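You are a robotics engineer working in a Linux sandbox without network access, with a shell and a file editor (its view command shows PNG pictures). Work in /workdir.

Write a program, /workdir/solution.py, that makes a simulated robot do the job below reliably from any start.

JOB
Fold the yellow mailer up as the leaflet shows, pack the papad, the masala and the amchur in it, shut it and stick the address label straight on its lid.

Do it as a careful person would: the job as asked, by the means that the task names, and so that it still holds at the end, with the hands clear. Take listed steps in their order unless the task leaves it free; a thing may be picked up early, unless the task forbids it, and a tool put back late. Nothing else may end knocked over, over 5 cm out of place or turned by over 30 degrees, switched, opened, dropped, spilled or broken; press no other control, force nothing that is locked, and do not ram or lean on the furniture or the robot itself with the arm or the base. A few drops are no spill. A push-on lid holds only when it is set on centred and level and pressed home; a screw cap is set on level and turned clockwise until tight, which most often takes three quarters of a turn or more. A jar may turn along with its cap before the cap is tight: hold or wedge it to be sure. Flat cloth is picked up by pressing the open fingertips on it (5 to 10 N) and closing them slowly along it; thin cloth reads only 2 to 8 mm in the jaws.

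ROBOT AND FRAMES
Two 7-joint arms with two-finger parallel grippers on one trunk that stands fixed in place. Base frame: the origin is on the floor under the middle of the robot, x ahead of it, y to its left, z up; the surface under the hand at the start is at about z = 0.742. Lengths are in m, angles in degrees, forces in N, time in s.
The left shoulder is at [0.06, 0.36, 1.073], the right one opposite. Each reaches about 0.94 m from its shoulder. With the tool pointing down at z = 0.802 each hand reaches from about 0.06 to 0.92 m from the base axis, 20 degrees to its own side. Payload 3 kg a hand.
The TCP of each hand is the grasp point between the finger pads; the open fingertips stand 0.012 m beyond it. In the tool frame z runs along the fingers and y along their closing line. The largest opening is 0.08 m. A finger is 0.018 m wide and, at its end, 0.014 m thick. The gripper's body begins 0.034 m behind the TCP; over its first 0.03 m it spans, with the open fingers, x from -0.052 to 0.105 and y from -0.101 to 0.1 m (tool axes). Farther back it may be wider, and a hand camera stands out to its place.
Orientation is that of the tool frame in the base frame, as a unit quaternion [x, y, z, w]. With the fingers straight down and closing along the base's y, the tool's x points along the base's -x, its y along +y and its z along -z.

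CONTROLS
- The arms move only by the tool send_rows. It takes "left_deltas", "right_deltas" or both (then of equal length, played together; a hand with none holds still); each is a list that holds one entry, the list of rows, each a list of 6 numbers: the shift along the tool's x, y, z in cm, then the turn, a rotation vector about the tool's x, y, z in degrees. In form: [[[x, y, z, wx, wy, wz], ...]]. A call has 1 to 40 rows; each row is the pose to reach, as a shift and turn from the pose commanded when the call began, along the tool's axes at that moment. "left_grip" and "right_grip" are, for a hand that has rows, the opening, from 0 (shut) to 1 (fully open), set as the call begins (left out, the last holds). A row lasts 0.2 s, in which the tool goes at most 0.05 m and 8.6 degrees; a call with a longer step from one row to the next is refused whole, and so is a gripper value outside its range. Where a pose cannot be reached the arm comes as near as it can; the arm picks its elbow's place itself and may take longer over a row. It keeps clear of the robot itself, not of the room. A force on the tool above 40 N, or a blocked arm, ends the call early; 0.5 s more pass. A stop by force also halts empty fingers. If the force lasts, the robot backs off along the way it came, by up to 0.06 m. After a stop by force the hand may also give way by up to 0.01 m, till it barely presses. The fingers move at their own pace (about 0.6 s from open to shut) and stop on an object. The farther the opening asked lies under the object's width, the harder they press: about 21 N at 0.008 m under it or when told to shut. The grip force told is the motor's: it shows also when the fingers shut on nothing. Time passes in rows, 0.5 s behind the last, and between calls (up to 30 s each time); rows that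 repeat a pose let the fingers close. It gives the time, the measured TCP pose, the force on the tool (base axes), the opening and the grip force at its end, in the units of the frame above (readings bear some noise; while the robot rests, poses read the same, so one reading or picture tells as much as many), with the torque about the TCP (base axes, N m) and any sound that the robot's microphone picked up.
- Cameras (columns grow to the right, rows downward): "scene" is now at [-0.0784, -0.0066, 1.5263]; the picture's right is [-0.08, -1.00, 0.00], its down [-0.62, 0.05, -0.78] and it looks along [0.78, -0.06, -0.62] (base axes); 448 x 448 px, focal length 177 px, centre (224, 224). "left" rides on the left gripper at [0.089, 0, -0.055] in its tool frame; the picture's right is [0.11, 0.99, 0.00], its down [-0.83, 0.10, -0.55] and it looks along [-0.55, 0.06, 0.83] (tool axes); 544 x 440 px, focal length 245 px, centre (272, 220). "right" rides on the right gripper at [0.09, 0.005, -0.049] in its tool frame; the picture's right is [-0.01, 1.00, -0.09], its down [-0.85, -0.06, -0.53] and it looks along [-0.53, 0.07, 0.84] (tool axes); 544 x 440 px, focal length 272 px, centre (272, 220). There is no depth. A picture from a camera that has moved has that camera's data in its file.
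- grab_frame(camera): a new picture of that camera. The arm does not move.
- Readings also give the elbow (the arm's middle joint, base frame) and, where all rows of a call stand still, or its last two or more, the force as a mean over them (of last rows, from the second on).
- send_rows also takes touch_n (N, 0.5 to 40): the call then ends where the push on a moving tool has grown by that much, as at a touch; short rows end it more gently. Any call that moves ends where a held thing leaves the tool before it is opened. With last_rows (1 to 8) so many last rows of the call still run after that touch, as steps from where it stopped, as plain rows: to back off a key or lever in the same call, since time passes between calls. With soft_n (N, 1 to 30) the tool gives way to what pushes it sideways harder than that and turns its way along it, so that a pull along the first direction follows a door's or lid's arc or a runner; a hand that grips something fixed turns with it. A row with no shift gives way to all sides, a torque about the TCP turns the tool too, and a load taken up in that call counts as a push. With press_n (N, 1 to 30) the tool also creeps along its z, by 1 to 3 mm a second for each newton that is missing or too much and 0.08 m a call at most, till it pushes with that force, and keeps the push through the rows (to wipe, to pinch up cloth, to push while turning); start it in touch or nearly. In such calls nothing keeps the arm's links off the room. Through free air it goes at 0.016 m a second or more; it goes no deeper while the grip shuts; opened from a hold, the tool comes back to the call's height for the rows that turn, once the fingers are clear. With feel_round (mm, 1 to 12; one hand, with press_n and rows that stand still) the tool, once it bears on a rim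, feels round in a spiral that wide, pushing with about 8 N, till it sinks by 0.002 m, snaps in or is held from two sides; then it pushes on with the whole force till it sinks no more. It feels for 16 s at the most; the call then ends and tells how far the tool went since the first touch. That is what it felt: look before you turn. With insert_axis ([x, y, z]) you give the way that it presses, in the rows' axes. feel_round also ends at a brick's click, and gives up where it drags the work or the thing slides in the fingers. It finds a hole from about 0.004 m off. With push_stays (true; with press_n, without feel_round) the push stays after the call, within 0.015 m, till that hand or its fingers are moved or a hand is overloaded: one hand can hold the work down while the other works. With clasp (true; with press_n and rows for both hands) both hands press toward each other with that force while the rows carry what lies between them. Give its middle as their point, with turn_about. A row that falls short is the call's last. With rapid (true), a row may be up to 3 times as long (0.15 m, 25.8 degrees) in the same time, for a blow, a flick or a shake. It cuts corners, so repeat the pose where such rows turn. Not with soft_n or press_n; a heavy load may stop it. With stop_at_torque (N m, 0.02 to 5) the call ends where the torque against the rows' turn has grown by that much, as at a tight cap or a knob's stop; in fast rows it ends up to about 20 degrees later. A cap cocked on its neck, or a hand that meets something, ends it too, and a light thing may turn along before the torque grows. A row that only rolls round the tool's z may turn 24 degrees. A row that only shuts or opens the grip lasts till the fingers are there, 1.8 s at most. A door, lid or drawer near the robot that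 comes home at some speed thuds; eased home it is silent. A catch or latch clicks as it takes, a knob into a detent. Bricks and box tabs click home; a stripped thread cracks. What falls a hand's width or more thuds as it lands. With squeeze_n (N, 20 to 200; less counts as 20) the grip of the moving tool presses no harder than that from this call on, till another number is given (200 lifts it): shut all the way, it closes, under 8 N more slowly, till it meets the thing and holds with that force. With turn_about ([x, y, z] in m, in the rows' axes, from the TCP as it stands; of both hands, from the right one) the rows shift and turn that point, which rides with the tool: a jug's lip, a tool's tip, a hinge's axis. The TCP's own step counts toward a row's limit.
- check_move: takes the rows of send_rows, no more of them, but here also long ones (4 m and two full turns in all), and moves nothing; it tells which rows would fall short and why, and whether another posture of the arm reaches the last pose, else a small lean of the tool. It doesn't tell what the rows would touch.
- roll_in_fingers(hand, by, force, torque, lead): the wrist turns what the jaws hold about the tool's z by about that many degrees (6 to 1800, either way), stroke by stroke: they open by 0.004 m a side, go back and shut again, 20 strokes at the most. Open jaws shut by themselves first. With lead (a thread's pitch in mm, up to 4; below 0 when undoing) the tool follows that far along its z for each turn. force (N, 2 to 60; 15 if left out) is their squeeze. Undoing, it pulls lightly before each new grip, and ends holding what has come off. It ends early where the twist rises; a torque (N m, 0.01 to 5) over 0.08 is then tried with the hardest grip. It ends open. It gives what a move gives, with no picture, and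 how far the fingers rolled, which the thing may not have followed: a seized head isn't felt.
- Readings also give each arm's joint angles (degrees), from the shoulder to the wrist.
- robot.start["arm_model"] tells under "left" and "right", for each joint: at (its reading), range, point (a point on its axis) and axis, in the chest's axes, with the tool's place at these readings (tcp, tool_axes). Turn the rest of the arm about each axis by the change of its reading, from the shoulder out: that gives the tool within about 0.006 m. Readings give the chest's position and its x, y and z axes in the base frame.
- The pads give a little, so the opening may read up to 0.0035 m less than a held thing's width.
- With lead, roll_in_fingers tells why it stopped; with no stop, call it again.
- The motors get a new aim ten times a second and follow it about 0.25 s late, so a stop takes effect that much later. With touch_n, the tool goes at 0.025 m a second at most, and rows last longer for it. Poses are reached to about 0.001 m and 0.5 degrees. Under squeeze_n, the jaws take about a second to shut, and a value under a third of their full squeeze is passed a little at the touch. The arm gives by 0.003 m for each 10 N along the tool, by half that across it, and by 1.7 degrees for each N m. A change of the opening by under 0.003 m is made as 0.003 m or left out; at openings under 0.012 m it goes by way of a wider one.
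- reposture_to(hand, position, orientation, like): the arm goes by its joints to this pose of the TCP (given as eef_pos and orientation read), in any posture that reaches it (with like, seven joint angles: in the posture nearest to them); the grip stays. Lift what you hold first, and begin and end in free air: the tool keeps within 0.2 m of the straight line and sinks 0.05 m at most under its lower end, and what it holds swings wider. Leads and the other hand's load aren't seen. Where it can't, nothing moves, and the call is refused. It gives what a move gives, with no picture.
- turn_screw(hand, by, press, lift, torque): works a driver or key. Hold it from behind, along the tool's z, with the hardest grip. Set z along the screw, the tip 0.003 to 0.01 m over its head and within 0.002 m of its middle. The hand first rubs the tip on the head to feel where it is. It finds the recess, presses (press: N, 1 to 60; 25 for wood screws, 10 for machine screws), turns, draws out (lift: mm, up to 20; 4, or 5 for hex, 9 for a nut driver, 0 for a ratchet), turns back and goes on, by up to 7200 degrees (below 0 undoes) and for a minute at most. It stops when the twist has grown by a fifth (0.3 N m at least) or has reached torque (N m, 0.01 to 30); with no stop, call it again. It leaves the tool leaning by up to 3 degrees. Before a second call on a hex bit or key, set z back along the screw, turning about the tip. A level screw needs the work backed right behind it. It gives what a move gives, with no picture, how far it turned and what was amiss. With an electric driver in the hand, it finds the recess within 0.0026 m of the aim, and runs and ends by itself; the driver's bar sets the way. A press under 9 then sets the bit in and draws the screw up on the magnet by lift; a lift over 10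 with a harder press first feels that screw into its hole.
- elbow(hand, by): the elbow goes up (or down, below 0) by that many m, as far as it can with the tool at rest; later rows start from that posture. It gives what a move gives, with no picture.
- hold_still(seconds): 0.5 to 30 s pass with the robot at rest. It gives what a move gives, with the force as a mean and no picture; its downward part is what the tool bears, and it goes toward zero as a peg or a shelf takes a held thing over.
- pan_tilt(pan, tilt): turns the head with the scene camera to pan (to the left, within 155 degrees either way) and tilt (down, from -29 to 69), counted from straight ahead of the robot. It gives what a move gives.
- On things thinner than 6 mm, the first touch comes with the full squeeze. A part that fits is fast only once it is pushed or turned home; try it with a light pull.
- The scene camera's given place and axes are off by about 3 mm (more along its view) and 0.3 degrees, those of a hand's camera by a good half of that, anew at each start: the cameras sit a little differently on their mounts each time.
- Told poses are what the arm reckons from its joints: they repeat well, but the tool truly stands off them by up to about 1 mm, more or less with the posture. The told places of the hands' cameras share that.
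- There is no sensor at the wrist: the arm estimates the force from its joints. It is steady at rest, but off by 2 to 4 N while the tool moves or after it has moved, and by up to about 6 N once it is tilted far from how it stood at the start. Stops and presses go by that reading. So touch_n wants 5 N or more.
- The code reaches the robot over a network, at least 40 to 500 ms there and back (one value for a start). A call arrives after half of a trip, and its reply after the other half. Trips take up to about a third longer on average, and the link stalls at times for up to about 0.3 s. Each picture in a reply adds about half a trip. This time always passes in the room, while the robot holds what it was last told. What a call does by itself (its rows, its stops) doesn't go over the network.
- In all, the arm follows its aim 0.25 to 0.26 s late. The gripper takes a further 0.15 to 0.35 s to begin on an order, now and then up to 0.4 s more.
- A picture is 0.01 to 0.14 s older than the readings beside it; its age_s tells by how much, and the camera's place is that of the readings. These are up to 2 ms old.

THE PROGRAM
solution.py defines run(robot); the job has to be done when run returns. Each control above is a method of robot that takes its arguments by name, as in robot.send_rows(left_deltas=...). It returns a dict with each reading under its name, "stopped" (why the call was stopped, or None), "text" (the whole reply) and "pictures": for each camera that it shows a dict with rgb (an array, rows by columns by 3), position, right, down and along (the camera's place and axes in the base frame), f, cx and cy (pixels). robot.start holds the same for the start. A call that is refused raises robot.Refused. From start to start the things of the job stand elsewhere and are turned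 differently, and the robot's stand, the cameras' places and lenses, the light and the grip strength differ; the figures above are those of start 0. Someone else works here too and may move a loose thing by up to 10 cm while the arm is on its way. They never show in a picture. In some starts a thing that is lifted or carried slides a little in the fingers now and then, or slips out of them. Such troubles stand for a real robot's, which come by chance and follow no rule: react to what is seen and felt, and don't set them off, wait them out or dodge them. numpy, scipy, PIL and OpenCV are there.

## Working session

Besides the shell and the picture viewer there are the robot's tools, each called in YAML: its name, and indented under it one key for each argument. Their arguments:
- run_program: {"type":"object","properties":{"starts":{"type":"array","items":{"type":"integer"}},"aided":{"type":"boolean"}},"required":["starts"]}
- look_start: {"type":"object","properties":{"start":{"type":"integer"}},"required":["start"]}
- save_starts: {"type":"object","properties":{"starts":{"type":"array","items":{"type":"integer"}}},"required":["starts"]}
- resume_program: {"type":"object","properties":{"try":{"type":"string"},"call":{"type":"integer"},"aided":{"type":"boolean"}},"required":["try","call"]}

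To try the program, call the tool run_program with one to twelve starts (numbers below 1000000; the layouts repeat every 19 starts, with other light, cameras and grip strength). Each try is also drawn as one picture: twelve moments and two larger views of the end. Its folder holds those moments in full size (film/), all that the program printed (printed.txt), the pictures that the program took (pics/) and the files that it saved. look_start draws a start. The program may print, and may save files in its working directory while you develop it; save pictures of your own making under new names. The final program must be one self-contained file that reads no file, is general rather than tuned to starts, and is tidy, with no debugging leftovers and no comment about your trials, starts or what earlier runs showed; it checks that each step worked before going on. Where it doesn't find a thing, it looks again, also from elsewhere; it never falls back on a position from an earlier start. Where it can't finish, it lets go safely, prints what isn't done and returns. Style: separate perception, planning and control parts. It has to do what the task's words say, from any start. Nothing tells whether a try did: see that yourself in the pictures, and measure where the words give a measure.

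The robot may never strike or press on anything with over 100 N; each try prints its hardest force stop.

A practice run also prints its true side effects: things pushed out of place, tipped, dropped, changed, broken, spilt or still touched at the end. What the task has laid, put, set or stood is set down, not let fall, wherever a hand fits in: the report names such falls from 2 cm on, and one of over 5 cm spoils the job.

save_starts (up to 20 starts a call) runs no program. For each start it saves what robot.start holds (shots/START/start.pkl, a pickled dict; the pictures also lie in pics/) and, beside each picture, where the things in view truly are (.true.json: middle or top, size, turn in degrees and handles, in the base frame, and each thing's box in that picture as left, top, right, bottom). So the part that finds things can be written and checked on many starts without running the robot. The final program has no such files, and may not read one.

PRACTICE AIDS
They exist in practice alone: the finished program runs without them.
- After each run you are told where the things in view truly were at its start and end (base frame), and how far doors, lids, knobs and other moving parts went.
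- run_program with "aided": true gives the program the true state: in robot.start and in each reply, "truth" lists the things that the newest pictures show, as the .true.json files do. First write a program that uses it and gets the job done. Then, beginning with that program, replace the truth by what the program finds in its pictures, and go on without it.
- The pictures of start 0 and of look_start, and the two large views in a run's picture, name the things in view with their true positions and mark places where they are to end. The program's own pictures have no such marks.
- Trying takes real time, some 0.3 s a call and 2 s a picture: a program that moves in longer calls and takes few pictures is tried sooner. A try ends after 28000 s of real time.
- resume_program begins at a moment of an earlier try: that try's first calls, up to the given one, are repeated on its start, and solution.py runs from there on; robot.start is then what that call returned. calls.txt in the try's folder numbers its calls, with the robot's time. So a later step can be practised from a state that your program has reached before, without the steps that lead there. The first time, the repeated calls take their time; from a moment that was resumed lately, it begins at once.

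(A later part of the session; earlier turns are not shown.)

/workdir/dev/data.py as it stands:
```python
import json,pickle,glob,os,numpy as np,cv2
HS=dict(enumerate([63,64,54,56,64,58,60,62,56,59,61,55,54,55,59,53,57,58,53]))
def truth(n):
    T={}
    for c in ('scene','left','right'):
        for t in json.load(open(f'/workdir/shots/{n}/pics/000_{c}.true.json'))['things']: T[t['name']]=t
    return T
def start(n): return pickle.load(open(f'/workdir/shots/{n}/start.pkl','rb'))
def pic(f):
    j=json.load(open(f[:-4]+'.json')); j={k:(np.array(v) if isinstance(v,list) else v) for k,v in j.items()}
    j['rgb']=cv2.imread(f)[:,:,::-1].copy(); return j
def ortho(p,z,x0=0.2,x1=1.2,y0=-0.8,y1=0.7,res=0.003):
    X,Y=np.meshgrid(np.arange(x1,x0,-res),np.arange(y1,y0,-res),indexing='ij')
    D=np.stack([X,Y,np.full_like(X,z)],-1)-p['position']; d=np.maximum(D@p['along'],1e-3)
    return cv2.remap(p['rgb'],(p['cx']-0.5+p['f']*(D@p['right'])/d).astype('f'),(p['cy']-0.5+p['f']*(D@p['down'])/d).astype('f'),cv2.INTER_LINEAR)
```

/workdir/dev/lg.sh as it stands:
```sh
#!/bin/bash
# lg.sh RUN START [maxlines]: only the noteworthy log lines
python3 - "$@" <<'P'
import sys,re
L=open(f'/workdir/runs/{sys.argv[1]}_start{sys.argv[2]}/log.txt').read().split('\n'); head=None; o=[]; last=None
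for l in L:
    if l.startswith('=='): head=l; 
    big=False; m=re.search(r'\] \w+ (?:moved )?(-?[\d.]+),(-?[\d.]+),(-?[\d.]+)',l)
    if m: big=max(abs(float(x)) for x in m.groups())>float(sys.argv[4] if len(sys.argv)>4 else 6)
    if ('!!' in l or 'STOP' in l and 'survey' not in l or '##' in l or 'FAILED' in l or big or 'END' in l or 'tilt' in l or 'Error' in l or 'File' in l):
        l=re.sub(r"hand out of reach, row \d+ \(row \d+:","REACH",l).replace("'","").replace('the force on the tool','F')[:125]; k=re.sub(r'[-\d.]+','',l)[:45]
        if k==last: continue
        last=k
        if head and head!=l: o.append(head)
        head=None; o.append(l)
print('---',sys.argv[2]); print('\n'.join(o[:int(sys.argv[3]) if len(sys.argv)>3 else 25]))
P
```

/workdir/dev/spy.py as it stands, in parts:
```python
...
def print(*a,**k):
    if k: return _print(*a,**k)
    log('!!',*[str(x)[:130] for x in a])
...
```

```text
truly, at the end (base frame, m): address label middle [0.514, 0.074, 0.788], turned -87.0 degrees; yellow mailer left wall top middle [0.508, 0.173, 0.789], turned to 78.0 degrees (shut 90.0, open 0.0); yellow mailer right wall top middle [0.518, 0.015, 0.789], turned to 81.9 degrees (shut 90.0, open 0.0); yellow mailer left lid wing middle [0.51, 0.164, 0.766], turned to 91.4 degrees (shut 90.0, open 0.0); yellow mailer left outer wall middle [0.508, 0.176, 0.761], turned to 89.6 degrees (shut 90.0, open 0.0); yellow mailer left inner wall middle [0.508, 0.169, 0.763], turned to 101.1 degrees (shut 90.0, open 0.0); yellow mailer right lid wing middle [0.518, 0.024, 0.766], turned to 92.0 degrees (shut 90.0, open 0.0); yellow mailer right outer wall middle [0.518, 0.012, 0.761], turned to 89.5 degrees (shut 90.0, open 0.0); yellow mailer right inner wall middle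 [0.517, 0.019, 0.763], turned to 97.2 degrees (shut 90.0, open 0.0); yellow mailer lid middle [0.513, 0.094, 0.786], turned to 91.5 degrees (shut 90.0, open 0.0); yellow mailer front wall middle [0.459, 0.091, 0.761], turned to 89.4 degrees (shut 90.0, open 0.0); yellow mailer tuck flap middle [0.462, 0.091, 0.76], turned to 88.0 degrees (shut 90.0, open 0.0); yellow mailer back wall middle [0.566, 0.097, 0.761], turned to 91.0 degrees (shut 90.0, open 0.0); label feeder middle [0.691, -0.289, 0.769], turned -44.0 degrees
truly, parts that move: yellow mailer right front ear turns from 90 (shut) to 0 (open) degrees: -0 at the start, -9.5 to 139.5 on the way, 89.5 at the end; yellow mailer right wall top turns from 90 (shut) to 0 (open) degrees: -0 at the start, -0.2 to 82 on the way, 81.9 at the end; yellow mailer right inner wall turns from 90 (shut) to 0 (open) degrees: -0 at the start, -0 to 128.7 on the way, 97.2 at the end; yellow mailer right outer wall turns from 90 (shut) to 0 (open) degrees: -0 at the start, -0.9 to 90.6 on the way, 89.5 at the end; yellow mailer front wall turns from 90 (shut) to 0 (open) degrees: 0 at the start, 0 to 139.2 on the way, 89.4 at the end; yellow mailer right back ear turns from 90 (shut) to 0 (open) degrees: 0 at the start, -6.3 to 136.4 on the way, 89.5 at the end; yellow mailer back wall turns from 90 (shut) to 0 (open) degrees: -0 at the start, -0 to 91.4 on the way, 91 at the end; yellow mailer left front ear turns from 90 (shut) to 0 (open) degrees: -0 at the start, -9.5 to 139.7 on the way, 89.5 at the end

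start 29: the program ran to its end; ended at 122 s after 65 calls; force stops 0; side effects: none; picture: runs/072_start29/film.png
truly, at the start (base frame, m): yellow mailer middle [0.453, -0.186, 0.732], turned -55.0 degrees; papad middle [0.606, 0.092, 0.739], turned 74.0 degrees; yellow mailer inside top [0.457, -0.184, 0.734], turned -55.0 degrees; masala middle [0.515, 0.133, 0.741], turned -119.0 degrees; amchur middle [0.669, 0.17, 0.741], turned 61.0 degrees; address label middle [0.511, -0.513, 0.806], turned -90.0 degrees; yellow mailer right wall top middle [0.539, -0.308, 0.732], turned to -0.0 degrees (shut 90.0, open 0.0); yellow mailer right inner wall middle [0.558, -0.335, 0.732], turned to -0.0 degrees (shut 90.0, open 0.0); yellow mailer right outer wall middle [0.52, -0.28, 0.732], turned to -0.0 degrees (shut 90.0, open 0.0); yellow mailer right front ear middle [0.446, -0.32, 0.732], turned to -0.0 degrees (shut 90.0, open 0.0); yellow mailer left lid wing middle [0.536, -0.011, 0.732], turned to 0.0 degrees (shut 90.0, open 0.0); label feeder middle [0.556, -0.514, 0.768], turned -90.0 degrees; yellow mailer right back ear middle [0.582, -0.224, 0.732], turned to 0.0 degrees (shut 90.0, open 0.0); yellow mailer front wall middle [0.384, -0.235, 0.732], turned to 0.0 degrees (shut 90.0, open 0.0); yellow mailer left back ear middle [0.461, -0.052, 0.732], turned to 0.0 degrees (shut 90.0, open 0.0); yellow mailer tuck flap middle [0.656, -0.043, 0.732], turned to -0.0 degrees (shut 90.0, open 0.0)
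truly, at the end (base frame, m): yellow mailer middle [0.453, -0.186, 0.732], turned -55.0 degrees; papad middle [0.577, 0.134, 0.739], turned 74.0 degrees; yellow mailer inside top [0.457, -0.184, 0.734], turned -55.0 degrees; masala middle [0.514, 0.133, 0.741], turned -119.0 degrees; amchur middle [0.669, 0.17, 0.741], turned 61.0 degrees; address label middle [0.511, -0.513, 0.806], turned -90.0 degrees; yellow mailer left inner wall middle [0.349, -0.038, 0.732], turned to -0.0 degrees (shut 90.0, open 0.0); yellow mailer left wall top middle [0.367, -0.064, 0.732], turned to -0.0 degrees (shut 90.0, open 0.0); yellow mailer right front ear middle [0.446, -0.32, 0.732], turned to 0.0 degrees (shut 90.0, open 0.0); yellow mailer left outer wall middle [0.387, -0.092, 0.732], turned to 0.0 degrees (shut 90.0, open 0.0); yellow mailer left back ear middle [0.461, -0.052, 0.732], turned to 0.0 degrees (shut 90.0, open 0.0); yellow mailer right wall top middle [0.539, -0.308, 0.732], turned to -0.0 degrees (shut 90.0, open 0.0); yellow mailer right inner wall middle [0.558, -0.335, 0.732], turned to -0.0 degrees (shut 90.0, open 0.0); yellow mailer right outer wall middle [0.52, -0.28, 0.732], turned to 0.0 degrees (shut 90.0, open 0.0); label feeder middle [0.556, -0.514, 0.768], turned -90.0 degrees; yellow mailer left front ear middle [0.325, -0.148, 0.732], turned to 0.0 degrees (shut 90.0, open 0.0)
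truly, parts that move: yellow mailer right wall top turns from 90 (shut) to 0 (open) degrees: -0 at the start, -0 to -0 on the way, -0 at the end; yellow mailer right inner wall turns from 90 (shut) to 0 (open) degrees: -0 at the start, -0 to -0 on the way, -0 at the end; yellow mailer right outer wall turns from 90 (shut) to 0 (open) degrees: -0 at the start, -0 to -0 on the way, 0 at the end; yellow mailer right front ear turns from 90 (shut) to 0 (open) degrees: -0 at the start, -0 to -0 on the way, 0 at the end; yellow mailer left lid wing turns from 90 (shut) to 0 (open) degrees: 0 at the start, 0 to 0 on the way, 0 at the end; yellow mailer right back ear turns from 90 (shut) to 0 (open) degrees: 0 at the start, 0 to 0 on the way, 0 at the end; yellow mailer front wall turns from 90 (shut) to 0 (open) degrees: 0 at the start, 0 to 0 on the way, 0 at the end; yellow mailer left back ear turns from 90 (shut) to 0 (open) degrees: 0 at the start, 0 to 0 on the way, 0 at the end

start 31: the program ran to its end; ended at 917 s after 502 calls; force stops 0; side effects: none; picture: runs/072_start31/film.png
truly, at the start (base frame, m): yellow mailer middle [0.499, 0.002, 0.74], turned -89.0 degrees; papad middle [0.479, 0.264, 0.748], turned 58.0 degrees; yellow mailer inside top [0.503, 0.002, 0.742], turned -89.0 degrees; masala middle [0.614, 0.383, 0.749], turned -118.0 degrees; amchur middle [0.48, 0.42, 0.749], turned 93.0 degrees; address label middle [0.695, -0.302, 0.814], turned -103.0 degrees; yellow mailer right outer wall middle [0.502, -0.12, 0.74], turned to -0.0 degrees (shut 90.0, open 0.0); yellow mailer right front ear middle [0.425, -0.114, 0.74], turned to -0.0 degrees (shut 90.0, open 0.0); yellow mailer front wall middle [0.422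, 0.0, 0.74], turned to 0.0 degrees (shut 90.0, open 0.0); yellow mailer right wall top middle [0.503, -0.15, 0.74], turned to -0.0 degrees (shut 90.0, open 0.0); yellow mailer right back ear middle [0.579, -0.11, 0.74], turned to 0.0 degrees (shut 90.0, open 0.0); yellow mailer back wall middle [0.578, 0.004, 0.74], turned to -0.0 degrees (shut 90.0, open 0.0); yellow mailer right inner wall middle [0.504, -0.18, 0.74], turned to 0.0 degrees (shut 90.0, open 0.0); yellow mailer right lid wing middle [0.657, -0.097, 0.74], turned to 0.0 degrees (shut 90.0, open 0.0); yellow mailer left outer wall middle [0.496, 0.124, 0.74], turned to -0.0 degrees (shut 90.0, open 0.0); yellow mailer left front ear middle [0.42, 0.114, 0.74], turned to -0.0 degrees (shut 90.0, open 0.0)
truly, at the end (base frame, m): address label middle [0.484, -0.057, 0.793], turned -84.0 degrees; yellow mailer left wall top middle [0.471, 0.058, 0.795], turned to 81.2 degrees (shut 90.0, open 0.0); yellow mailer right wall top middle [0.492, -0.125, 0.794], turned to 94.7 degrees (shut 90.0, open 0.0); yellow mailer right lid wing middle [0.492, -0.116, 0.772], turned to 90.0 degrees (shut 90.0, open 0.0); yellow mailer left lid wing middle [0.473, 0.05, 0.772], turned to 89.4 degrees (shut 90.0, open 0.0); yellow mailer right outer wall middle [0.492, -0.128, 0.767], turned to 89.5 degrees (shut 90.0, open 0.0); yellow mailer left outer wall middle [0.471, 0.061, 0.767], turned to 89.5 degrees (shut 90.0, open 0.0); yellow mailer left inner wall middle [0.471, 0.054, 0.769], turned to 98.0 degrees (shut 90.0, open 0.0); yellow mailer right inner wall middle [0.491, -0.121, 0.767], turned to 84.5 degrees (shut 90.0, open 0.0); yellow mailer lid middle [0.482, -0.033, 0.792], turned to 91.5 degrees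 (shut 90.0, open 0.0); yellow mailer front wall middle [0.43, -0.039, 0.767], turned to 89.4 degrees (shut 90.0, open 0.0); yellow mailer tuck flap middle [0.433, -0.039, 0.766], turned to 88.0 degrees (shut 90.0, open 0.0); yellow mailer back wall middle [0.532, -0.028, 0.767], turned to 91.1 degrees (shut 90.0, open 0.0); label feeder middle [0.739, -0.312, 0.776], turned -103.0 degrees
truly, parts that move: yellow mailer right outer wall turns from 90 (shut) to 0 (open) degrees: -0 at the start, -1.4 to 90.4 on the way, 89.5 at the end; yellow mailer right front ear turns from 90 (shut) to 0 (open) degrees: -0 at the start, -8.9 to 139.5 on the way, 89.4 at the end; yellow mailer front wall turns from 90 (shut) to 0 (open) degrees: 0 at the start, 0 to 138.9 on the way, 89.4 at the end; yellow mailer right wall top turns from 90 (shut) to 0 (open) degrees: -0 at the start, -0.2 to 95 on the way, 94.7 at the end; yellow mailer right back ear turns from 90 (shut) to 0 (open) degrees: 0 at the start, -6.8 to 136.4 on the way, 89.4 at the end; yellow mailer back wall turns from 90 (shut) to 0 (open) degrees: -0 at the start, -0 to 91.4 on the way, 91.1 at the end; yellow mailer right inner wall turns from 90 (shut) to 0 (open) degrees: 0 at the start, 0 to 110.8 on the way, 84.5 at the end; yellow mailer right lid wing turns from 90 (shut) to 0 (open) degrees: 0 at the start, 0 to 152.2 on the way, 90 at the end

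start 33: the program ran to its end; ended at 991 s after 521 calls; force stops 0; side effects: none; picture: runs/072_start33/film.png
truly, at the start (base frame, m): yellow mailer middle [0.519, 0.13, 0.75], turned -119.0 degrees; papad middle [0.534, 0.441, 0.757], turned -22.0 degrees; yellow mailer inside top [0.523, 0.128, 0.752], turned -119.0 degrees; masala middle [0.685, 0.381, 0.759], turned 148.0 degrees; amchur middle [0.445, 0.396, 0.758], turned -7.0 degrees; address label middle [0.748, -0.248, 0.824], turned -48.0 degrees; yellow mailer left front ear middle [0.501, 0.266, 0.75], turned to -0.0 degrees (shut 90.0, open 0.0); yellow mailer right back ear middle [0.536, -0.006, 0.75], turned to 0.0 degrees (shut 90.0, open 0.0); yellow mailer right lid wing middle [0.614, -0.039, 0.75], turned to 0.0 degrees (shut 90.0, open 0.0); yellow mailer right outer wall middle [0.46, 0.025, 0.75], turned to -0.0 degrees (shut 90.0, open 0.0); yellow mailer right wall top middle [0.444, -0.005, 0.75], turned to -0.0 degrees (shut 90.0, open 0.0); yellow mailer left inner wall middle [0.61, 0.293, 0.75], turned to -0.0 degrees (shut 90.0, open 0.0); yellow mailer back wall middle [0.592, 0.089, 0.75], turned to -0.0 degrees (shut 90.0, open 0.0); yellow mailer left wall top middle [0.594, 0.265, 0.75], turned to -0.0 degrees (shut 90.0, open 0.0); yellow mailer right inner wall middle [0.428, -0.033, 0.75], turned to -0.0 degrees (shut 90.0, open 0.0); yellow mailer left outer wall middle [0.578, 0.235, 0.75], turned to -0.0 degrees (shut 90.0, open 0.0)
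truly, at the end (base frame, m): address label middle [0.525, -0.057, 0.81], turned -78.0 degrees; yellow mailer left wall top middle [0.503, 0.051, 0.811], turned to 80.6 degrees (shut 90.0, open 0.0); yellow mailer right wall top middle [0.539, -0.12, 0.81], turned to 94.6 degrees (shut 90.0, open 0.0); yellow mailer left lid wing middle [0.505, 0.043, 0.786], turned to 90.1 degrees (shut 90.0, open 0.0); yellow mailer left outer wall middle [0.502, 0.054, 0.781], turned to 89.6 degrees (shut 90.0, open 0.0); yellow mailer right lid wing middle [0.538, -0.111, 0.786], turned to 91.4 degrees (shut 90.0, open 0.0); yellow mailer left inner wall middle [0.503, 0.047, 0.782], turned to 98.6 degrees (shut 90.0, open 0.0); yellow mailer right outer wall middle [0.539, -0.123, 0.781], turned to 89.6 degrees (shut 90.0, open 0.0); yellow mailer right inner wall middle [0.538, -0.116, 0.781], turned to 84.7 degrees (shut 90.0, open 0.0); yellow mailer lid middle [0.521, -0.035, 0.808], turned to 91.5 degrees (shut 90.0, open 0.0); yellow mailer front wall middle [0.468, -0.046, 0.78], turned to 89.5 degrees (shut 90.0, open 0.0); yellow mailer tuck flap middle [0.471, -0.045, 0.78], turned to 88.1 degrees (shut 90.0, open 0.0); yellow mailer back wall middle [0.572, -0.024, 0.781], turned to 90.9 degrees (shut 90.0, open 0.0); label feeder middle [0.782, -0.218, 0.786], turned -48.0 degrees
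truly, parts that move: yellow mailer left front ear turns from 90 (shut) to 0 (open) degrees: -0 at the start, -12.5 to 138.4 on the way, 89.5 at the end; yellow mailer right back ear turns from 90 (shut) to 0 (open) degrees: 0 at the start, -7.1 to 136.6 on the way, 89.5 at the end; yellow mailer right lid wing turns from 90 (shut) to 0 (open) degrees: 0 at the start, 0 to 154.7 on the way, 91.4 at the end; yellow mailer right outer wall turns from 90 (shut) to 0 (open) degrees: -0 at the start, -1.5 to 90.4 on the way, 89.6 at the end; yellow mailer right wall top turns from 90 (shut) to 0 (open) degrees: -0 at the start, -0.2 to 99.2 on the way, 94.6 at the end; yellow mailer left inner wall turns from 90 (shut) to 0 (open) degrees: -0 at the start, -0 to 132.2 on the way, 98.6 at the end; yellow mailer back wall turns from 90 (shut) to 0 (open) degrees: -0 at the start, -0 to 91.3 on the way, 90.9 at the end; yellow mailer left wall top turns from 90 (shut) to 0 (open) degrees: -0 at the start, -0.1 to 80.7 on the way, 80.6 at the end

start 35: the program ran to its end; ended at 1004 s after 546 calls; force stops 0; side effects: none; picture: runs/072_start35/film.png
truly, at the start (base frame, m): yellow mailer middle [0.62, 0.015, 0.743], turned -120.0 degrees; papad middle [0.605, 0.407, 0.75], turned 152.0 degrees; yellow mailer inside top [0.624, 0.012, 0.745], turned -120.0 degrees; masala middle [0.72, 0.282, 0.751], turned 67.0 degrees; amchur middle [0.557, 0.223, 0.752], turned 109.0 degrees; address label middle [0.732, -0.323, 0.817], turned -100.0 degrees; yellow mailer right back ear middle [0.641, -0.116, 0.743], turned to 0.0 degrees (shut 90.0, open 0.0); yellow mailer right lid wing middle [0.72, -0.15, 0.743], turned to 0.0 degrees (shut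 90.0, open 0.0); yellow mailer right outer wall middle [0.564, -0.081, 0.743], turned to -0.0 degrees (shut 90.0, open 0.0); yellow mailer right wall top middle [0.548, -0.109, 0.743], turned to -0.0 degrees (shut 90.0, open 0.0); yellow mailer right inner wall middle [0.532, -0.136, 0.743], turned to -0.0 degrees (shut 90.0, open 0.0); yellow mailer back wall middle [0.694, -0.028, 0.743], turned to -0.0 degrees (shut 90.0, open 0.0); yellow mailer lid middle [0.766, -0.07, 0.743], turned to -0.0 degrees (shut 90.0, open 0.0); yellow mailer right front ear middle [0.496, -0.032, 0.743], turned to -0.0 degrees (shut 90.0, open 0.0); yellow mailer tuck flap middle [0.834, -0.111, 0.743], turned to -0.0 degrees (shut 90.0, open 0.0); label feeder middle [0.777, -0.33, 0.779], turned -100.0 degrees
truly, at the end (base frame, m): address label middle [0.613, 0.034, 0.8], turned -76.0 degrees; yellow mailer right wall top middle [0.628, -0.022, 0.802], turned to 80.3 degrees (shut 90.0, open 0.0); yellow mailer left wall top middle [0.59, 0.13, 0.802], turned to 80.3 degrees (shut 90.0, open 0.0); yellow mailer right outer wall middle [0.629, -0.026, 0.772], turned to 89.6 degrees (shut 90.0, open 0.0); yellow mailer right lid wing middle [0.627, -0.013, 0.778], turned to 92.9 degrees (shut 90.0, open 0.0); yellow mailer left lid wing middle [0.593, 0.122, 0.778], turned to 92.3 degrees (shut 90.0, open 0.0); yellow mailer left outer wall middle [0.589, 0.134, 0.772], turned to 89.6 degrees (shut 90.0, open 0.0); yellow mailer right inner wall middle [0.627, -0.019, 0.774], turned to 98.9 degrees (shut 90.0, open 0.0); yellow mailer left inner wall middle [0.591, 0.127, 0.774], turned to 98.9 degrees (shut 90.0, open 0.0); yellow mailer lid middle [0.61, 0.054, 0.799], turned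 to 91.5 degrees (shut 90.0, open 0.0); yellow mailer front wall middle [0.555, 0.04, 0.772], turned to 89.4 degrees (shut 90.0, open 0.0); yellow mailer tuck flap middle [0.558, 0.041, 0.771], turned to 88.0 degrees (shut 90.0, open 0.0); yellow mailer back wall middle [0.663, 0.068, 0.772], turned to 90.9 degrees (shut 90.0, open 0.0); label feeder middle [0.777, -0.33, 0.779], turned -100.0 degrees; mailer leaflet middle [0.993, -0.057, 0.874], turned -90.0 degrees
truly, parts that move: yellow mailer right back ear turns from 90 (shut) to 0 (open) degrees: 0 at the start, -5.7 to 136 on the way, 89.5 at the end; yellow mailer right lid wing turns from 90 (shut) to 0 (open) degrees: 0 at the start, 0 to 157.2 on the way, 92.9 at the end; yellow mailer right outer wall turns from 90 (shut) to 0 (open) degrees: -0 at the start, -0.9 to 90.6 on the way, 89.6 at the end; yellow mailer right wall top turns from 90 (shut) to 0 (open) degrees: -0 at the start, -0.2 to 80.5 on the way, 80.3 at the end; yellow mailer right inner wall turns from 90 (shut) to 0 (open) degrees: -0 at the start, -0 to 132.5 on the way, 98.9 at the end; yellow mailer back wall turns from 90 (shut) to 0 (open) degrees: -0 at the start, -0 to 91.3 on the way, 90.9 at the end; yellow mailer lid turns from 90 (shut) to 0 (open) degrees: -0 at the start, -0 to 91.5 on the way, 91.5 at the end; yellow mailer right front ear turns from 90 (shut) to 0 (open) degrees: -0 at the start, -10.8 to 140.7 on the way, 89.5 at the end

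start 37: the program ran to its end; ended at 1065 s after 556 calls; force stops 1, the hardest at 44 N; side effects: none; picture: runs/072_start37/film.png
truly, at the start (base frame, m): yellow mailer middle [0.598, -0.146, 0.749], turned -167.0 degrees; papad middle [0.704, 0.206, 0.756], turned -25.0 degrees; yellow mailer inside top [0.599, -0.15, 0.751], turned -167.0 degrees; masala middle [0.504, 0.01, 0.757], turned 159.0 degrees; amchur middle [0.587, 0.18, 0.758], turned 114.0 degrees; address label middle [0.419, -0.544, 0.823], turned -79.0 degrees; yellow mailer right back ear middle [0.517, -0.245, 0.749], turned to 0.0 degrees (shut 90.0, open 0.0); yellow mailer right lid wing middle [0.546, -0.32, 0.749], turned to 0.0 degrees (shut 90.0, open 0.0); yellow mailer back wall middle [0.616, -0.223, 0.749], turned to -0.0 degrees (shut 90.0, open 0.0); yellow mailer lid middle [0.634, -0.3, 0.749], turned to -0.0 degrees (shut 90.0, open 0.0); yellow mailer right outer wall middle [0.492, -0.17, 0.749], turned to -0.0 degrees (shut 90.0, open 0.0); yellow mailer right wall top middle [0.462, -0.177, 0.749], turned to -0.0 degrees (shut 90.0, open 0.0); yellow mailer right inner wall middle [0.434, -0.184, 0.749], turned to -0.0 degrees (shut 90.0, open 0.0); yellow mailer tuck flap middle [0.651, -0.372, 0.749], turned to -0.0 degrees (shut 90.0, open 0.0); yellow mailer left lid wing middle [0.722, -0.279, 0.749], turned to 0.0 degrees (shut 90.0, open 0.0); yellow mailer left back ear middle [0.715, -0.199, 0.749], turned to 0.0 degrees (shut 90.0, open 0.0)
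truly, at the end (base frame, m): address label middle [0.572, -0.037, 0.802], turned -77.0 degrees; yellow mailer right wall top middle [0.586, -0.093, 0.803], turned to 89.3 degrees (shut 90.0, open 0.0); yellow mailer left wall top middle [0.549, 0.061, 0.803], turned to 81.0 degrees (shut 90.0, open 0.0); yellow mailer right lid wing middle [0.585, -0.085, 0.781], turned to 91.2 degrees (shut 90.0, open 0.0); yellow mailer right outer wall middle [0.586, -0.096, 0.776], turned to 89.5 degrees (shut 90.0, open 0.0); yellow mailer left outer wall middle [0.548, 0.064, 0.776], turned to 89.5 degrees (shut 90.0, open 0.0); yellow mailer left lid wing middle [0.552, 0.053, 0.781], turned to 91.0 degrees (shut 90.0, open 0.0); yellow mailer right inner wall middle [0.585, -0.09, 0.777], turned to 89.9 degrees (shut 90.0, open 0.0); yellow mailer left inner wall middle [0.55, 0.057, 0.778], turned to 98.1 degrees (shut 90.0, open 0.0); yellow mailer lid middle [0.568, -0.016, 0.8], turned to 91.5 degrees (shut 90.0, open 0.0); yellow mailer front wall middle [0.515, -0.029, 0.776], turned to 89.4 degrees (shut 90.0, open 0.0); yellow mailer tuck flap middle [0.518, -0.028, 0.775], turned to 88.0 degrees (shut 90.0, open 0.0); yellow mailer back wall middle [0.619, -0.004, 0.776], turned to 91.1 degrees (shut 90.0, open 0.0); mailer leaflet middle [0.902, -0.264, 0.88], turned -106.0 degrees; label feeder middle [0.464, -0.536, 0.785], turned -79.0 degrees
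truly, parts that move: yellow mailer right back ear turns from 90 (shut) to 0 (open) degrees: 0 at the start, -6 to 137 on the way, 89.4 at the end; yellow mailer right lid wing turns from 90 (shut) to 0 (open) degrees: 0 at the start, 0 to 153.9 on the way, 91.2 at the end; yellow mailer back wall turns from 90 (shut) to 0 (open) degrees: -0 at the start, -0 to 91.4 on the way, 91.1 at the end; yellow mailer lid turns from 90 (shut) to 0 (open) degrees: -0 at the start, -0 to 91.5 on the way, 91.5 at the end; yellow mailer right outer wall turns from 90 (shut) to 0 (open) degrees: -0 at the start, -1.1 to 90.6 on the way, 89.5 at the end; yellow mailer right wall top turns from 90 (shut) to 0 (open) degrees: -0 at the start, -0.2 to 89.5 on the way, 89.3 at the end; yellow mailer right inner wall turns from 90 (shut) to 0 (open) degrees: -0 at the start, -0 to 130.5 on the way, 89.9 at the end; yellow mailer tuck flap turns from 90 (shut) to 0 (open) degrees: -0 at the start, -0 to 125.7 on the way, 88 at the end

start 41: the program ran to its end; ended at 169 s after 82 calls; force stops 0; side effects: none; picture: runs/072_start41/film.png
truly, at the start (base frame, m): yellow mailer middle [0.543, 0.049, 0.739], turned -89.0 degrees; papad middle [0.458, 0.416, 0.747], turned 4.0 degrees; yellow mailer inside top [0.547, 0.049, 0.74], turned -89.0 degrees; masala middle [0.639, 0.458, 0.747], turned 0.0 degrees; amchur middle [0.612, 0.359, 0.747], turned 178.0 degrees; address label middle [0.703, -0.347, 0.813], turned -51.0 degrees; label feeder middle [0.738, -0.319, 0.775], turned -51.0 degrees; yellow mailer right back ear middle [0.624, -0.058, 0.739], turned to 0.0 degrees (shut 90.0, open 0.0); yellow mailer right lid wing middle [0.705, -0.046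, 0.739], turned to 0.0 degrees (shut 90.0, open 0.0); yellow mailer right inner wall middle [0.546, -0.129, 0.739], turned to -0.0 degrees (shut 90.0, open 0.0); yellow mailer right wall top middle [0.546, -0.098, 0.739], turned to -0.0 degrees (shut 90.0, open 0.0); yellow mailer right outer wall middle [0.545, -0.067, 0.739], turned to -0.0 degrees (shut 90.0, open 0.0); yellow mailer left inner wall middle [0.54, 0.227, 0.739], turned to -0.0 degrees (shut 90.0, open 0.0); yellow mailer back wall middle [0.624, 0.05, 0.739], turned to -0.0 degrees (shut 90.0, open 0.0); yellow mailer lid middle [0.703, 0.052, 0.739], turned to -0.0 degrees (shut 90.0, open 0.0); yellow mailer right front ear middle [0.466, -0.06, 0.739], turned to -0.0 degrees (shut 90.0, open 0.0)
truly, at the end (base frame, m): yellow mailer middle [0.543, 0.049, 0.739], turned -89.0 degrees; papad middle [0.458, 0.416, 0.747], turned 4.0 degrees; yellow mailer inside top [0.547, 0.049, 0.74], turned -89.0 degrees; masala middle [0.639, 0.458, 0.747], turned 0.0 degrees; amchur middle [0.612, 0.359, 0.747], turned 178.0 degrees; address label middle [0.703, -0.347, 0.813], turned -51.0 degrees; label feeder middle [0.738, -0.319, 0.775], turned -51.0 degrees; yellow mailer right inner wall middle [0.546, -0.129, 0.739], turned to -0.0 degrees (shut 90.0, open 0.0); yellow mailer left inner wall middle [0.54, 0.227, 0.739], turned to -0.0 degrees (shut 90.0, open 0.0); yellow mailer left wall top middle [0.541, 0.197, 0.739], turned to -0.0 degrees (shut 90.0, open 0.0); yellow mailer right wall top middle [0.546, -0.099, 0.739], turned to -0.0 degrees (shut 90.0, open 0.0); yellow mailer left outer wall middle [0.541, 0.165, 0.739], turned to 0.0 degrees (shut 90.0, open 0.0); yellow mailer right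 outer wall middle [0.545, -0.067, 0.739], turned to 0.0 degrees (shut 90.0, open 0.0); yellow mailer left back ear middle [0.621, 0.158, 0.739], turned to 0.0 degrees (shut 90.0, open 0.0); yellow mailer right back ear middle [0.624, -0.058, 0.739], turned to 0.0 degrees (shut 90.0, open 0.0); yellow mailer right front ear middle [0.466, -0.06, 0.739], turned to 0.0 degrees (shut 90.0, open 0.0)
truly, parts that move: yellow mailer right back ear turns from 90 (shut) to 0 (open) degrees: 0 at the start, 0 to 0 on the way, 0 at the end; yellow mailer right lid wing turns from 90 (shut) to 0 (open) degrees: 0 at the start, 0 to 0 on the way, 0 at the end; yellow mailer right inner wall turns from 90 (shut) to 0 (open) degrees: -0 at the start, -0 to -0 on the way, -0 at the end; yellow mailer right wall top turns from 90 (shut) to 0 (open) degrees: -0 at the start, -0 to -0 on the way, -0 at the end; yellow mailer right outer wall turns from 90 (shut) to 0 (open) degrees: -0 at the start, -0 to -0 on the way, 0 at the end; yellow mailer left inner wall turns from 90 (shut) to 0 (open) degrees: -0 at the start, -0 to -0 on the way, -0 at the end; yellow mailer back wall turns from 90 (shut) to 0 (open) degrees: -0 at the start, -0 to -0 on the way, -0 at the end; yellow mailer lid turns from 90 (shut) to 0 (open) degrees: -0 at the start, -0 to -0 on the way, 0 at the end
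```

```bash
cd /workdir; for s in 4 29 41; do dev/lg.sh 072 $s 22; done; for s in 2 13 25 26 27 31 33 35 37; do dev/lg.sh 072 $s 30 | grep -v -E "heard click|roll_side$|turn_box|watch -|ready -"; grep -h "label " runs/072_start$s/log.txt | grep -v "^\[" | tr '\n' ' '; echo; done; grep -h "fold_back.*ba=" runs/072_*/log.txt | sed 's/.*ba=//' | tr '\n' ' '; grep -h "fr=" runs/072_*/log.txt | grep -v "fr=[0-9]/\|fr=1[0-9]/" | sed 's/.*\] \([a-z_]*\).*fr=\([0-9/]*\).*/\1:\2/' | tr '\n' ' '
```

```text
--- 4
== 5 @152 t=353 fold_ear
[164] STOP [swing_ear+8, fold_ear+11] in row 13 (right hand): F passed its limit at 4
!! While trying to fold in the right back ear: stopped in row 13 (right hand): F passed its limit at 42 N (the re
== 6 @172 t=403 fold_ear
[183] STOP [swing_ear+4, fold_ear+15] in row 9 (right hand): F passed its limit at 40
!! While trying to fold in the right front ear: stopped in row 9 (right hand): F passed its limit at 40 N (the re
[202] STOP [swing_ear+4, fold_ear+15] in row 11 (right hand): F passed its limit at 4
!! While trying to fold in the right front ear: stopped in row 11 (right hand): F passed its limit at 40 N (the r
[221] STOP [swing_ear+4, fold_ear+15] in row 9 (right hand): F passed its limit at 65
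!! While trying to fold in the right front ear: stopped in row 9 (right hand): F passed its limit at 65 N (the re
FAILED fold in the right front ear
--- 29
== 1 @26 t=46 make_room
[35] STOP [take+13, park+2] in row 2 (left hand): F changed by as much as w
!! While trying to put the papad aside: met something beside the papad
[48] STOP [take+13, park+2] in row 2 (left hand): F changed by as much as w
!! While trying to put the papad aside: met something beside the papad
[61] STOP [take+13, park+2] in row 2 (left hand): F changed by as much as w
!! While trying to put the papad aside: met something beside the papad
FAILED put the papad aside
--- 41
== 0 @1 t=1 survey
!! While trying to find the things: the label or a carton is not to be seen
FAILED find the things
--- 2
== 17 @445 t=914 tuck
[455] STOP [tuck+7] in row 9 (right hand): the held thing left the tool; the commanded 
== 22 @510 t=1051 END
  held label -1.8 23.0 4.1 q0.72   label [24.1  5.5 55. ] -2.9 q0.80 True 
--- 13
== 1 @25 t=52 make_room
!! While trying to put the papad aside: the papad is no longer there
[350] STOP [clicks+3, lock+15] in row 1 (right hand): the held thing left the tool; the commanded 
== 22 @595 t=1264 END
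  held label -1.9 28.8 3.6 q0.69   label [21.   0.8 56. ] -1.1 q0.88 True 
--- 25
== 1 @26 t=49 make_room
[28] ## [find_carton+4, take+3] right REACH the arm would meet the other arm; short by 0.009 m and 0.0 degrees)
[278] STOP [clicks+3, lock+14] in row 4 (right hand): the held thing left the tool; the commanded 
== 17 @451 t=900 tuck
[460] STOP [tuck+7] in row 9 (right hand): the held thing left the tool; the commanded 
== 22 @519 t=1032 END
  held label 0.1 24.2 2.9 q0.70   label [22.7  6.1 61. ] -1.0 q0.75 True 
--- 26
[247] STOP [roll_side+11] in row 5 (left hand): the held thing left the tool; the commanded p
[254] STOP [clicks+3, lock+14] in row 4 (left hand): the held thing left the tool; the commanded p
== 19 @538 t=1153 take_label
== 22 @585 t=1255 END
  held label -1.3 28.2 2.9 q0.64   label [20.6  0.1 63.3] -1.1 q0.89 True 
--- 27
[307] STOP [clicks+3, lock+14] in row 4 (right hand): the held thing left the tool; the commanded 
== 22 @544 t=956 END
  held label -1.4 28.1 3.2 q0.80   label [19.7 -0.3 56.9] -0.4 q0.86 True 
--- 31
== 17 @438 t=801 tuck
[447] STOP [tuck+7] in row 9 (right hand): the held thing left the tool; the commanded 
== 22 @502 t=916 END
  held label -1.5 29.5 3.9 q0.75   label [23.5 -0.7 55.1] 0.3 q0.79 True 
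--- 33
[279] STOP [clicks+3, lock+15] in row 1 (right hand): the held thing left the tool; the commanded 
== 17 @456 t=866 tuck
[466] STOP [tuck+7] in row 9 (right hand): the held thing left the tool; the commanded 
== 22 @521 t=990 END
  held label -0.2 28.8 3.7 q0.74   label [22.8 -0.4 61.7] 0.1 q0.80 True 
--- 35
[284] STOP [clicks+3, lock+14] in row 4 (right hand): the held thing left the tool; the commanded 
== 11 @294 t=578 pack
!! While trying to pack the papad: the papad is no longer there
== 22 @546 t=1003 END
  held label -3.6 28.9 3.9 q0.69   label [19.7  0.  59.5] -0.3 q0.82 True 
--- 37
[310] STOP [clicks+3, lock+15] in row 10 (right hand): F passed its limit at 4
== 17 @483 t=926 tuck
[493] STOP [tuck+7] in row 9 (right hand): the held thing left the tool; the commanded 
== 19 @503 t=964 take_label
!! While trying to take the label: it found no way there; nothing moved
== 22 @556 t=1064 END
  held label 0.3 28.4 3.5 q0.67   label [21.5 -0.8 54.9] 0.1 q0.83 True 
41/42 42/42 41/42 41/41 41/43 42/42 41/42 40/41 41/42 40/40 watch:82/82 watch:82/82 watch:82/82 watch:83/83 watch:82/82 watch:82/82 watch:82/82 watch:82/82 watch:82/82 watch:84/84 
```

```bash
cd /workdir; cat src/c_room.py; ls runs/072_start41/pics | grep png | tr '\n' ' '; python3 dev/calls.py 072_29 26 50 l | cut -c1-100
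```

```text
CARTONS = {'papad': (27, 0.085), 'masala': (120, 0.075), 'amchur': (7, 0.059)}      # hue, usual length
CARTON_WIDTH, CARTON_HEIGHT = 0.04, 0.0195
LABEL_SIZE = (0.05, 0.075, 0.0004)
FEEDER_SIZE = (0.12, 0.118, 0.075)
LEAFLET_SIZE = (0.42, 0.16, 0.24)


@dataclass
class Room:
    """What stays where it is. The v axis of each points away from the robot."""
    table: Block
    leaflet: Block
    feeder: Block


def mosaic(views, points, feature):
    """The mean of a feature over the views that show each point, and whether any does."""
    shown = [view.shows(points) for view in views]
    total = sum(feature(view.colours(points)) * seen for view, seen in zip(views, shown))
    count = np.sum(shown, 0)
    return (total / np.maximum(count, 1)).astype(np.float32), (count > 0).astype(np.float32)


def patch_mean(values, seen, cell, yaw, middle, size):
    """For every cell, the mean over a rectangle set off from it; and the share of that rectangle in view."""
    half = int((math.hypot(*middle) + math.hypot(*size) / 2) / cell) + 1
    near = plane_grid((-half, -half), (half + 1, half + 1), 1) * cell
    inside = np.clip(0.5 - Block(*rz(yaw)[:2, :2] @ middle, 0, yaw, *size, 0).gap(near) / cell, 0, 1)
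    kernel = (inside / inside.sum()).astype(np.float32)
    share = cv2.filter2D(seen, -1, kernel, borderType=cv2.BORDER_CONSTANT)
    return cv2.filter2D(values * seen, -1, kernel, borderType=cv2.BORDER_CONSTANT) / np.maximum(share, 1e-3), share


def best_place(grid, yaws, score):
    """The greatest score(yaw) over a grid: (score, x, y, yaw)."""
    scores = ((score(yaw), yaw) for yaw in yaws)
    return max((values.max(), *grid.reshape(-1, 2)[values.argmax()], yaw) for values, yaw in scores)


def whiteness(rgb):
    return rgb.min(-1)


def warmth(rgb):
    return (rgb[..., 0] - rgb[..., 2]) / (rgb[..., 0] + 30)


def find_table(views, blank):
    """The wooden top: its front edge and its two ends."""
    def step(frame, points, inward):
        rise, count = 0, 0
        for view in views:
            inner, outer = (frame.to_base(lift(points + side * 0.008 * np.array(inward), 0)) for side in (1, -1))
            seen = view.shows(inner) & view.shows(outer)
            rise += (np.clip(warmth(view.colours(inner)) - warmth(view.colours(outer)), -0.12, 0.12) * seen).sum(1)
            count += seen.sum(1)
        return np.convolve(rise / np.maximum(count, points.shape[1]), np.ones(5), 'same')

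    fronts, ends = plane_grid((-0.34, -0.45), (0, 0.45), 0.003)[:, ::6, ::-1], []
    scores = [(step(blank.but(yaw=yaw), fronts, (0, 1)), yaw) for yaw in np.arange(-120, -60, 0.75)]
    score, yaw = max(scores, key=lambda pair: pair[0].max())
    front, frame = fronts[score.argmax(), 0, 1], blank.but(yaw=yaw)
    for side in (-1, 1):
        points = plane_grid((0.28, front + 0.02), (0.75, front + 0.35), 0.003)[:, ::4] * (side, 1)
        ends.append(points[step(frame, points, (-side, 0)).argmax(), 0, 0])
    return Block(*frame.to_base((np.mean(ends), front + 0.3, 0)), yaw, ends[1] - ends[0], 0.6, 0)


def find_leaflet(views, table):
    """The leaflet and its stand, by the line where its white foot meets the table."""
    cell, (length, depth, _) = 0.005, LEAFLET_SIZE
    grid = plane_grid((-0.5, -0.05), (0.5, 0.28), cell)
    white, seen = mosaic(views, table.to_base(lift(grid, 0)), lambda rgb: np.log(whiteness(rgb) + 30))

    def score(yaw):
        paper, wood = (patch_mean(white, seen, cell, yaw, (0, v), (length, 0.016)) for v in (0.01, -0.01))
        return (paper[0] - wood[0]) * np.minimum(paper[1], wood[1])

    _, u, v, yaw = best_place(grid, range(-24, 25, 2), score)
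    return Block(*table.to_base((u, v, 0) + rz(yaw) @ (0, depth / 2, 0)), table.yaw + yaw, *LEAFLET_SIZE)


def label_edge(view, colours):
    return falls(whiteness(colours)) / 15


def fit_label(views, label, reaches=(4, 3, 2, 1.3, 1)):
    label, found = fit_edges(label, dict(x=0.008, y=0.008, yaw=8), views, label_edge, reaches, 0.003)
    return label, quality(found)


def find_held_label(view, ahead):
    """The label in the fingers, in a frame whose origin is at the fingertips and whose v axis runs along them."""
    guesses = [Block(*rz(yaw) @ (0, ahead, 0), yaw, *LABEL_SIZE) for yaw in range(-24, 25, 8)]
    return max((fit_label([view], guess) for guess in guesses), key=lambda fit: fit[1])


def find_label(views, table):
    """The white label on its dark feeder. Returns it and the quality of the match."""
    cell, z = 0.004, table.z + FEEDER_SIZE[2]
    grid = plane_grid((-0.6, -0.4), (0.6, 0.35), cell)
    points = table.to_base(lift(grid, FEEDER_SIZE[2]))
    white, seen = mosaic(views, points, lambda rgb: np.log(whiteness(rgb) + 30))
    dark, _ = mosaic(views, points, lambda rgb: np.log(np.maximum(2 * rgb[..., 0] - rgb[..., 2], 0) + 30))

    def score(yaw):
        paper, share = patch_mean(white, seen, cell, yaw, (0, 0), LABEL_SIZE[:2])
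        around = [patch_mean(dark, seen, cell, yaw, *part) for part in (
            ((0, 0.068), (0.11, 0.055)), ((-0.042, 0.02), (0.028, 0.05)), ((0.042, 0.02), (0.028, 0.05)))]
        return (paper - np.max([mean for mean, _ in around], 0)) * share * np.min([part for _, part in around], 0)

    _, u, v, yaw = best_place(grid, range(0, 360, 8), score)
    return fit_label(views, Block(*table.to_base((u, v, 0))[:2], z, wrap(table.yaw + yaw), *LABEL_SIZE))


def feeder_under(label):
    return Block(*label.to_base((0, 0.045, -FEEDER_SIZE[2])), label.yaw, *FEEDER_SIZE)


def hue_of(rgb):
    """Hue and saturation."""
    hsv = cv2.cvtColor(np.float32(rgb).reshape(1, -1, 3), cv2.COLOR_RGB2HSV).reshape(np.shape(rgb))
    return hsv[..., 0], hsv[..., 1]


def carton_colour(view, carton):
    spots = [(u * carton.length, v * carton.width, carton.height) for u in (-.33, -.28, .28, .33) for v in (-.36, .36)]
    return np.median(view.colours(carton.to_base(spots)), 0)


def fit_carton(views, carton):
    """Fits a carton's top face, which is of one colour but for its white name strip."""
    def edge(view, colours):
        paint = carton_colour(view, carton)
        white = whiteness(view.colours(carton.to_base(np.linspace((-.02, -.005, 0), (.02, .005, 0)) + UP * carton.height)))
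        unlike = np.linalg.norm(colours - paint, axis=-1) / np.linalg.norm(paint)
        inside = np.maximum(np.exp(-unlike / 0.6), 1.5 * whiteness(colours) / white.max() - 0.3)
        sharp = np.linalg.norm(falls(colours), axis=-1) / (0.08 * np.linalg.norm(paint))
        before = np.pad(inside, ((0, 0), (2, 0)), 'edge')[:, :-6]
        after = np.pad(inside, ((0, 0), (0, 2)), 'edge')[:, 6:]
        return sharp * np.clip((np.minimum(before, 0.9) - after) / 0.1, 0, 1)

    spreads = dict(x=0.008, y=0.008, yaw=8, length=0.008, width=0.003)
    carton, found = fit_edges(carton, spreads, views, edge, (5, 3, 2, 1.3, 1), 0.002)
    return carton, quality(found)


def find_cartons(views, table, obstacles=(), middle=None, reach=0.16, floor=0.):
    """Cartons that lie flat, on the whole table or round a place: name -> Block."""
    cell = 0.002
    if middle is None:
        grid = plane_grid(table.corners().min(0)[:2], table.corners().max(0)[:2], cell)
    else:
        grid = plane_grid(middle[:2] - reach, middle[:2] + reach, cell)
    points = lift(grid, table.z + floor + CARTON_HEIGHT)
    white, seen = mosaic(views, points, whiteness)
    yaws, ridges = range(0, 180, 10), []
    for yaw in yaws:
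        strip, *sides = (patch_mean(white, seen, cell, yaw, (0, v), (0.07, 0.011)) for v in (0, -0.014, 0.014))
        ridges.append(np.min([(strip[0] - mean) * share for mean, share in sides], 0) * strip[1])
    ridge = np.max(ridges, 0) * (table.gap(grid) < 0)
    for obstacle in obstacles:
        ridge *= obstacle.gap(grid) > 0.015
    matches = []
    for _ in range(6):
        at = np.unravel_index(ridge.argmax(), ridge.shape)
        if ridge[at] < 20:
            break
        strength = min(ridge[at] / 50, 1)
        guess = Block(*grid[at], table.z + floor, yaws[np.argmax(np.array(ridges)[:, at[0], at[1]])], 0.06,
                      CARTON_WIDTH, CARTON_HEIGHT)
        ridge *= guess.gap(grid) > 0.018
        showing = [view for view in views if view.shows(guess.corners(CARTON_HEIGHT)).sum() > 2]
        if not showing:
            continue
        hue, saturation = hue_of(np.mean([carton_colour(view, guess) for view in showing], 0))
        for name, (usual_hue, length) in CARTONS.items():
            miss = abs(wrap(hue - usual_hue)) / (40 if name == 'masala' else 20)
            if miss < 1 and saturation > 0.3:
                carton, fit = fit_carton(showing, guess.but(length=length))
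                score = fit * strength - 0.3 * miss ** 2 - 0.2 * ((carton.length - length) / 0.015) ** 2
                matches.append((score, name, carton))
    cartons = {}
    for score, name, carton in sorted(matches, key=lambda match: -match[0]):
        if score > 0.25 and name not in cartons and all(other.gap(carton.origin) > 0 for other in cartons.values()):
            cartons[name] = carton
    return cartons
000_left.png 000_right.png 000_scene.png 002_scene.png 005_left.png 006_right.png 008_scene.png 012_left.png 014_left.png 017_left.png 025_right.png 028_right.png 030_right.png 037_scene.png 040_left.png 041_right.png 043_scene.png 047_left.png 049_left.png 052_left.png 060_right.png 063_right.png 065_right.png 072_scene.png 075_left.png 076_right.png 077_scene.png 081_left.png 083_left.png 086_left.png 094_right.png 096_right.png 098_right.png L/2 85.0 W/2 54.7 H 61.0
26 survey+27 l:-309.4,218.5,258.6 F-1,-0,-1 w80.0/0
27 park+1 l:-309.3,218.3,258.5 F-1,-0,-1 w80.0/0
28 find_carton+4 l:-141.4,282.2,127.3 F-1,-1,-1 w80.0/0
30 take+4 l:-146.4,290.8,100.6 F-3,1,-1 w80.0/0
32 take+6 l:-146.0,290.4,40.2 F-1,1,-1 w80.0/0
34 take+12 l:-145.7,293.6,28.5 F-0,-1,-1 w61.1/0
35 take+13 l:-145.4,294.4,17.4 F-1,0,0 w61.1/0 STOP
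36 withdraw+6 l:-146.2,294.3,86.9 F-0,1,-2 w61.1/0
37 withdraw+6 l:-146.7,293.2,207.1 F0,1,-2 w61.1/0
38 withdraw+9 l:-181.0,32.5,267.5 F-0,-0,-2 w80.0/0
39 withdraw+9 l:-181.0,33.0,267.5 F-1,-0,-2 w80.0/0
40 park+1 l:-181.0,32.8,267.6 F-1,-1,-2 w80.0/0
41 find_carton+4 l:-143.6,281.7,126.2 F-1,0,-1 w80.0/0
43 take+4 l:-196.5,289.8,99.8 F-1,1,-0 w80.0/0
45 take+6 l:-196.3,290.1,39.6 F-1,-0,0 w80.0/0
47 take+12 l:-197.9,295.0,27.9 F-1,0,0 w45.9/0
48 take+13 l:-197.9,295.3,19.7 F-2,2,3 w46.2/0 STOP
49 withdraw+6 l:-198.2,294.5,89.1 F-1,1,-2 w45.9/0
50 withdraw+6 l:-197.8,294.6,209.1 F-1,-0,-3 w45.9/0
```

```bash
cd /workdir && cat dev/lib.py; ls runs/072_start29/pics | grep png | tr '\n' ' '; rm -f tmp/a.png; python3 - <<'P'
import cv2,glob,numpy as np
fs=sorted(glob.glob('/workdir/runs/072_start41/pics/*.png'))[4:6]+sorted(glob.glob('/workdir/runs/072_start29/pics/*.png'))[13:17]
print(fs)
ims=[cv2.resize(cv2.imread(f),(544,440)) for f in fs]
cv2.imwrite('/workdir/tmp/a.png',np.vstack([np.hstack(ims[:3]),np.hstack(ims[3:6])]))
P
```

```text
import sys,glob,time; sys.path.insert(0,'/workdir/dev')
from data import *
for f in sorted(glob.glob('/workdir/src/[a-d]_*.py')): exec(compile(open(f).read(),f,'exec'))
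def true_mailer(n):
    m=truth(n)['yellow mailer']; return Mailer(*m['centre'][:2],m['foot_top_z'][0],m['yaw'],*m['size'][:2],HS[n]/1000)
def diff(a,b): return ' '.join(f'{k[0]}{(getattr(a,k)-getattr(b,k))*1000:+.1f}' for k in ('x','y','z','length','width','height'))+f' yaw{wrap(a.yaw-b.yaw):+.1f}'
def draw(view,models,scale=2,tone=None,rot=True,spacing=0.005):
    im=cv2.resize(view.rgb[:,:,::-1],None,fx=scale,fy=scale,interpolation=cv2.INTER_CUBIC).clip(0,255).astype('u1')
    for m in models:
        c=Contour(m,view,spacing)
        if not len(c.start): continue
        at=c.pixels(slab_corners(m)); w=c.match(slab_corners(m),tone,1)[3] if tone else np.ones(len(at))
        for p,k in zip(at,w): cv2.circle(im,tuple(np.int32(np.round((p+0.5)*scale-0.5))),1,(255,255,0) if k>0.4 else (255,0,255),-1)
    return im if view.camera=='scene' or not rot else im[::-1,::-1].copy()
def sheet(ims,cols,f='/workdir/tmp/a.png'):
    H=max(i.shape[0] for i in ims);W=max(i.shape[1] for i in ims); M=np.zeros((-(-len(ims)//cols)*H,cols*W,3),np.uint8)
    for k,i in enumerate(ims): M[k//cols*H:k//cols*H+i.shape[0],k%cols*W:k%cols*W+i.shape[1]]=i if i.ndim==3 else i[...,None]
    cv2.imwrite(f,M)
def load(d,mounts=None):
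    """views of a run, each with .raw (last reading) and .T (truth so far)"""
    mounts={c:np.zeros(6) for c in ('left','right','scene')} if mounts is None else mounts
    fs=sorted([f for f in glob.glob(d+'/pics/*.png') if '/000_' not in f],key=lambda f:int(os.path.basename(f).split('_')[0])); out=[]; T={}
    for l in open(d+'/raw.jsonl'):
        r=json.loads(l); fresh={t['name'].replace('yellow mailer ',''):t for t in r.get('truth',[])}; T={**T,**fresh}
        if 'left_eef_pos' in r: last=r
        if r['call']=='grab_frame' and fs:
            f=fs.pop(0); c=f[:-4].split('_')[-1]
            poses={h:pose_of(np.array(last[h+'_eef_pos']),Rotation.from_quat(last[h+'_orientation']).as_matrix(),0) for h in HANDS}
            v=View(c,pic(f),mounts[c],np.vstack([hand_balls(poses[h],last[h+'_gripper_width']) for h in HANDS])); v.raw=last; v.T=T; v.fresh=fresh; v.where=r['where']; v.n=r['n']; v.poses=poses; out.append(v)
    return out
def survey_dir(n): return glob.glob(f'/workdir/runs/06[123]_start{n}')[0]
def tblock(t): return Block(*t['centre'][:2],t['foot_top_z'][0],t['yaw'],*t['size'])
def surveyed(n):
    m,k=pickle.load(open('/workdir/tmp/cal.pkl','rb'))[n]; return Mailer(**m),load(survey_dir(n),k)
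000_left.png 000_right.png 000_scene.png 002_scene.png 005_left.png 006_right.png 007_scene.png 011_left.png 013_left.png 016_left.png 021_right.png 024_right.png 026_right.png 036_left.png 039_left.png 041_left.png 053_left.png 056_left.png 058_left.png 070_left.png 073_left.png 075_left.png ['/workdir/runs/072_start41/pics/005_left.png', '/workdir/runs/072_start41/pics/006_right.png', '/workdir/runs/072_start29/pics/036_left.png', '/workdir/runs/072_start29/pics/039_left.png', '/workdir/runs/072_start29/pics/041_left.png', '/workdir/runs/072_start29/pics/053_left.png']
```

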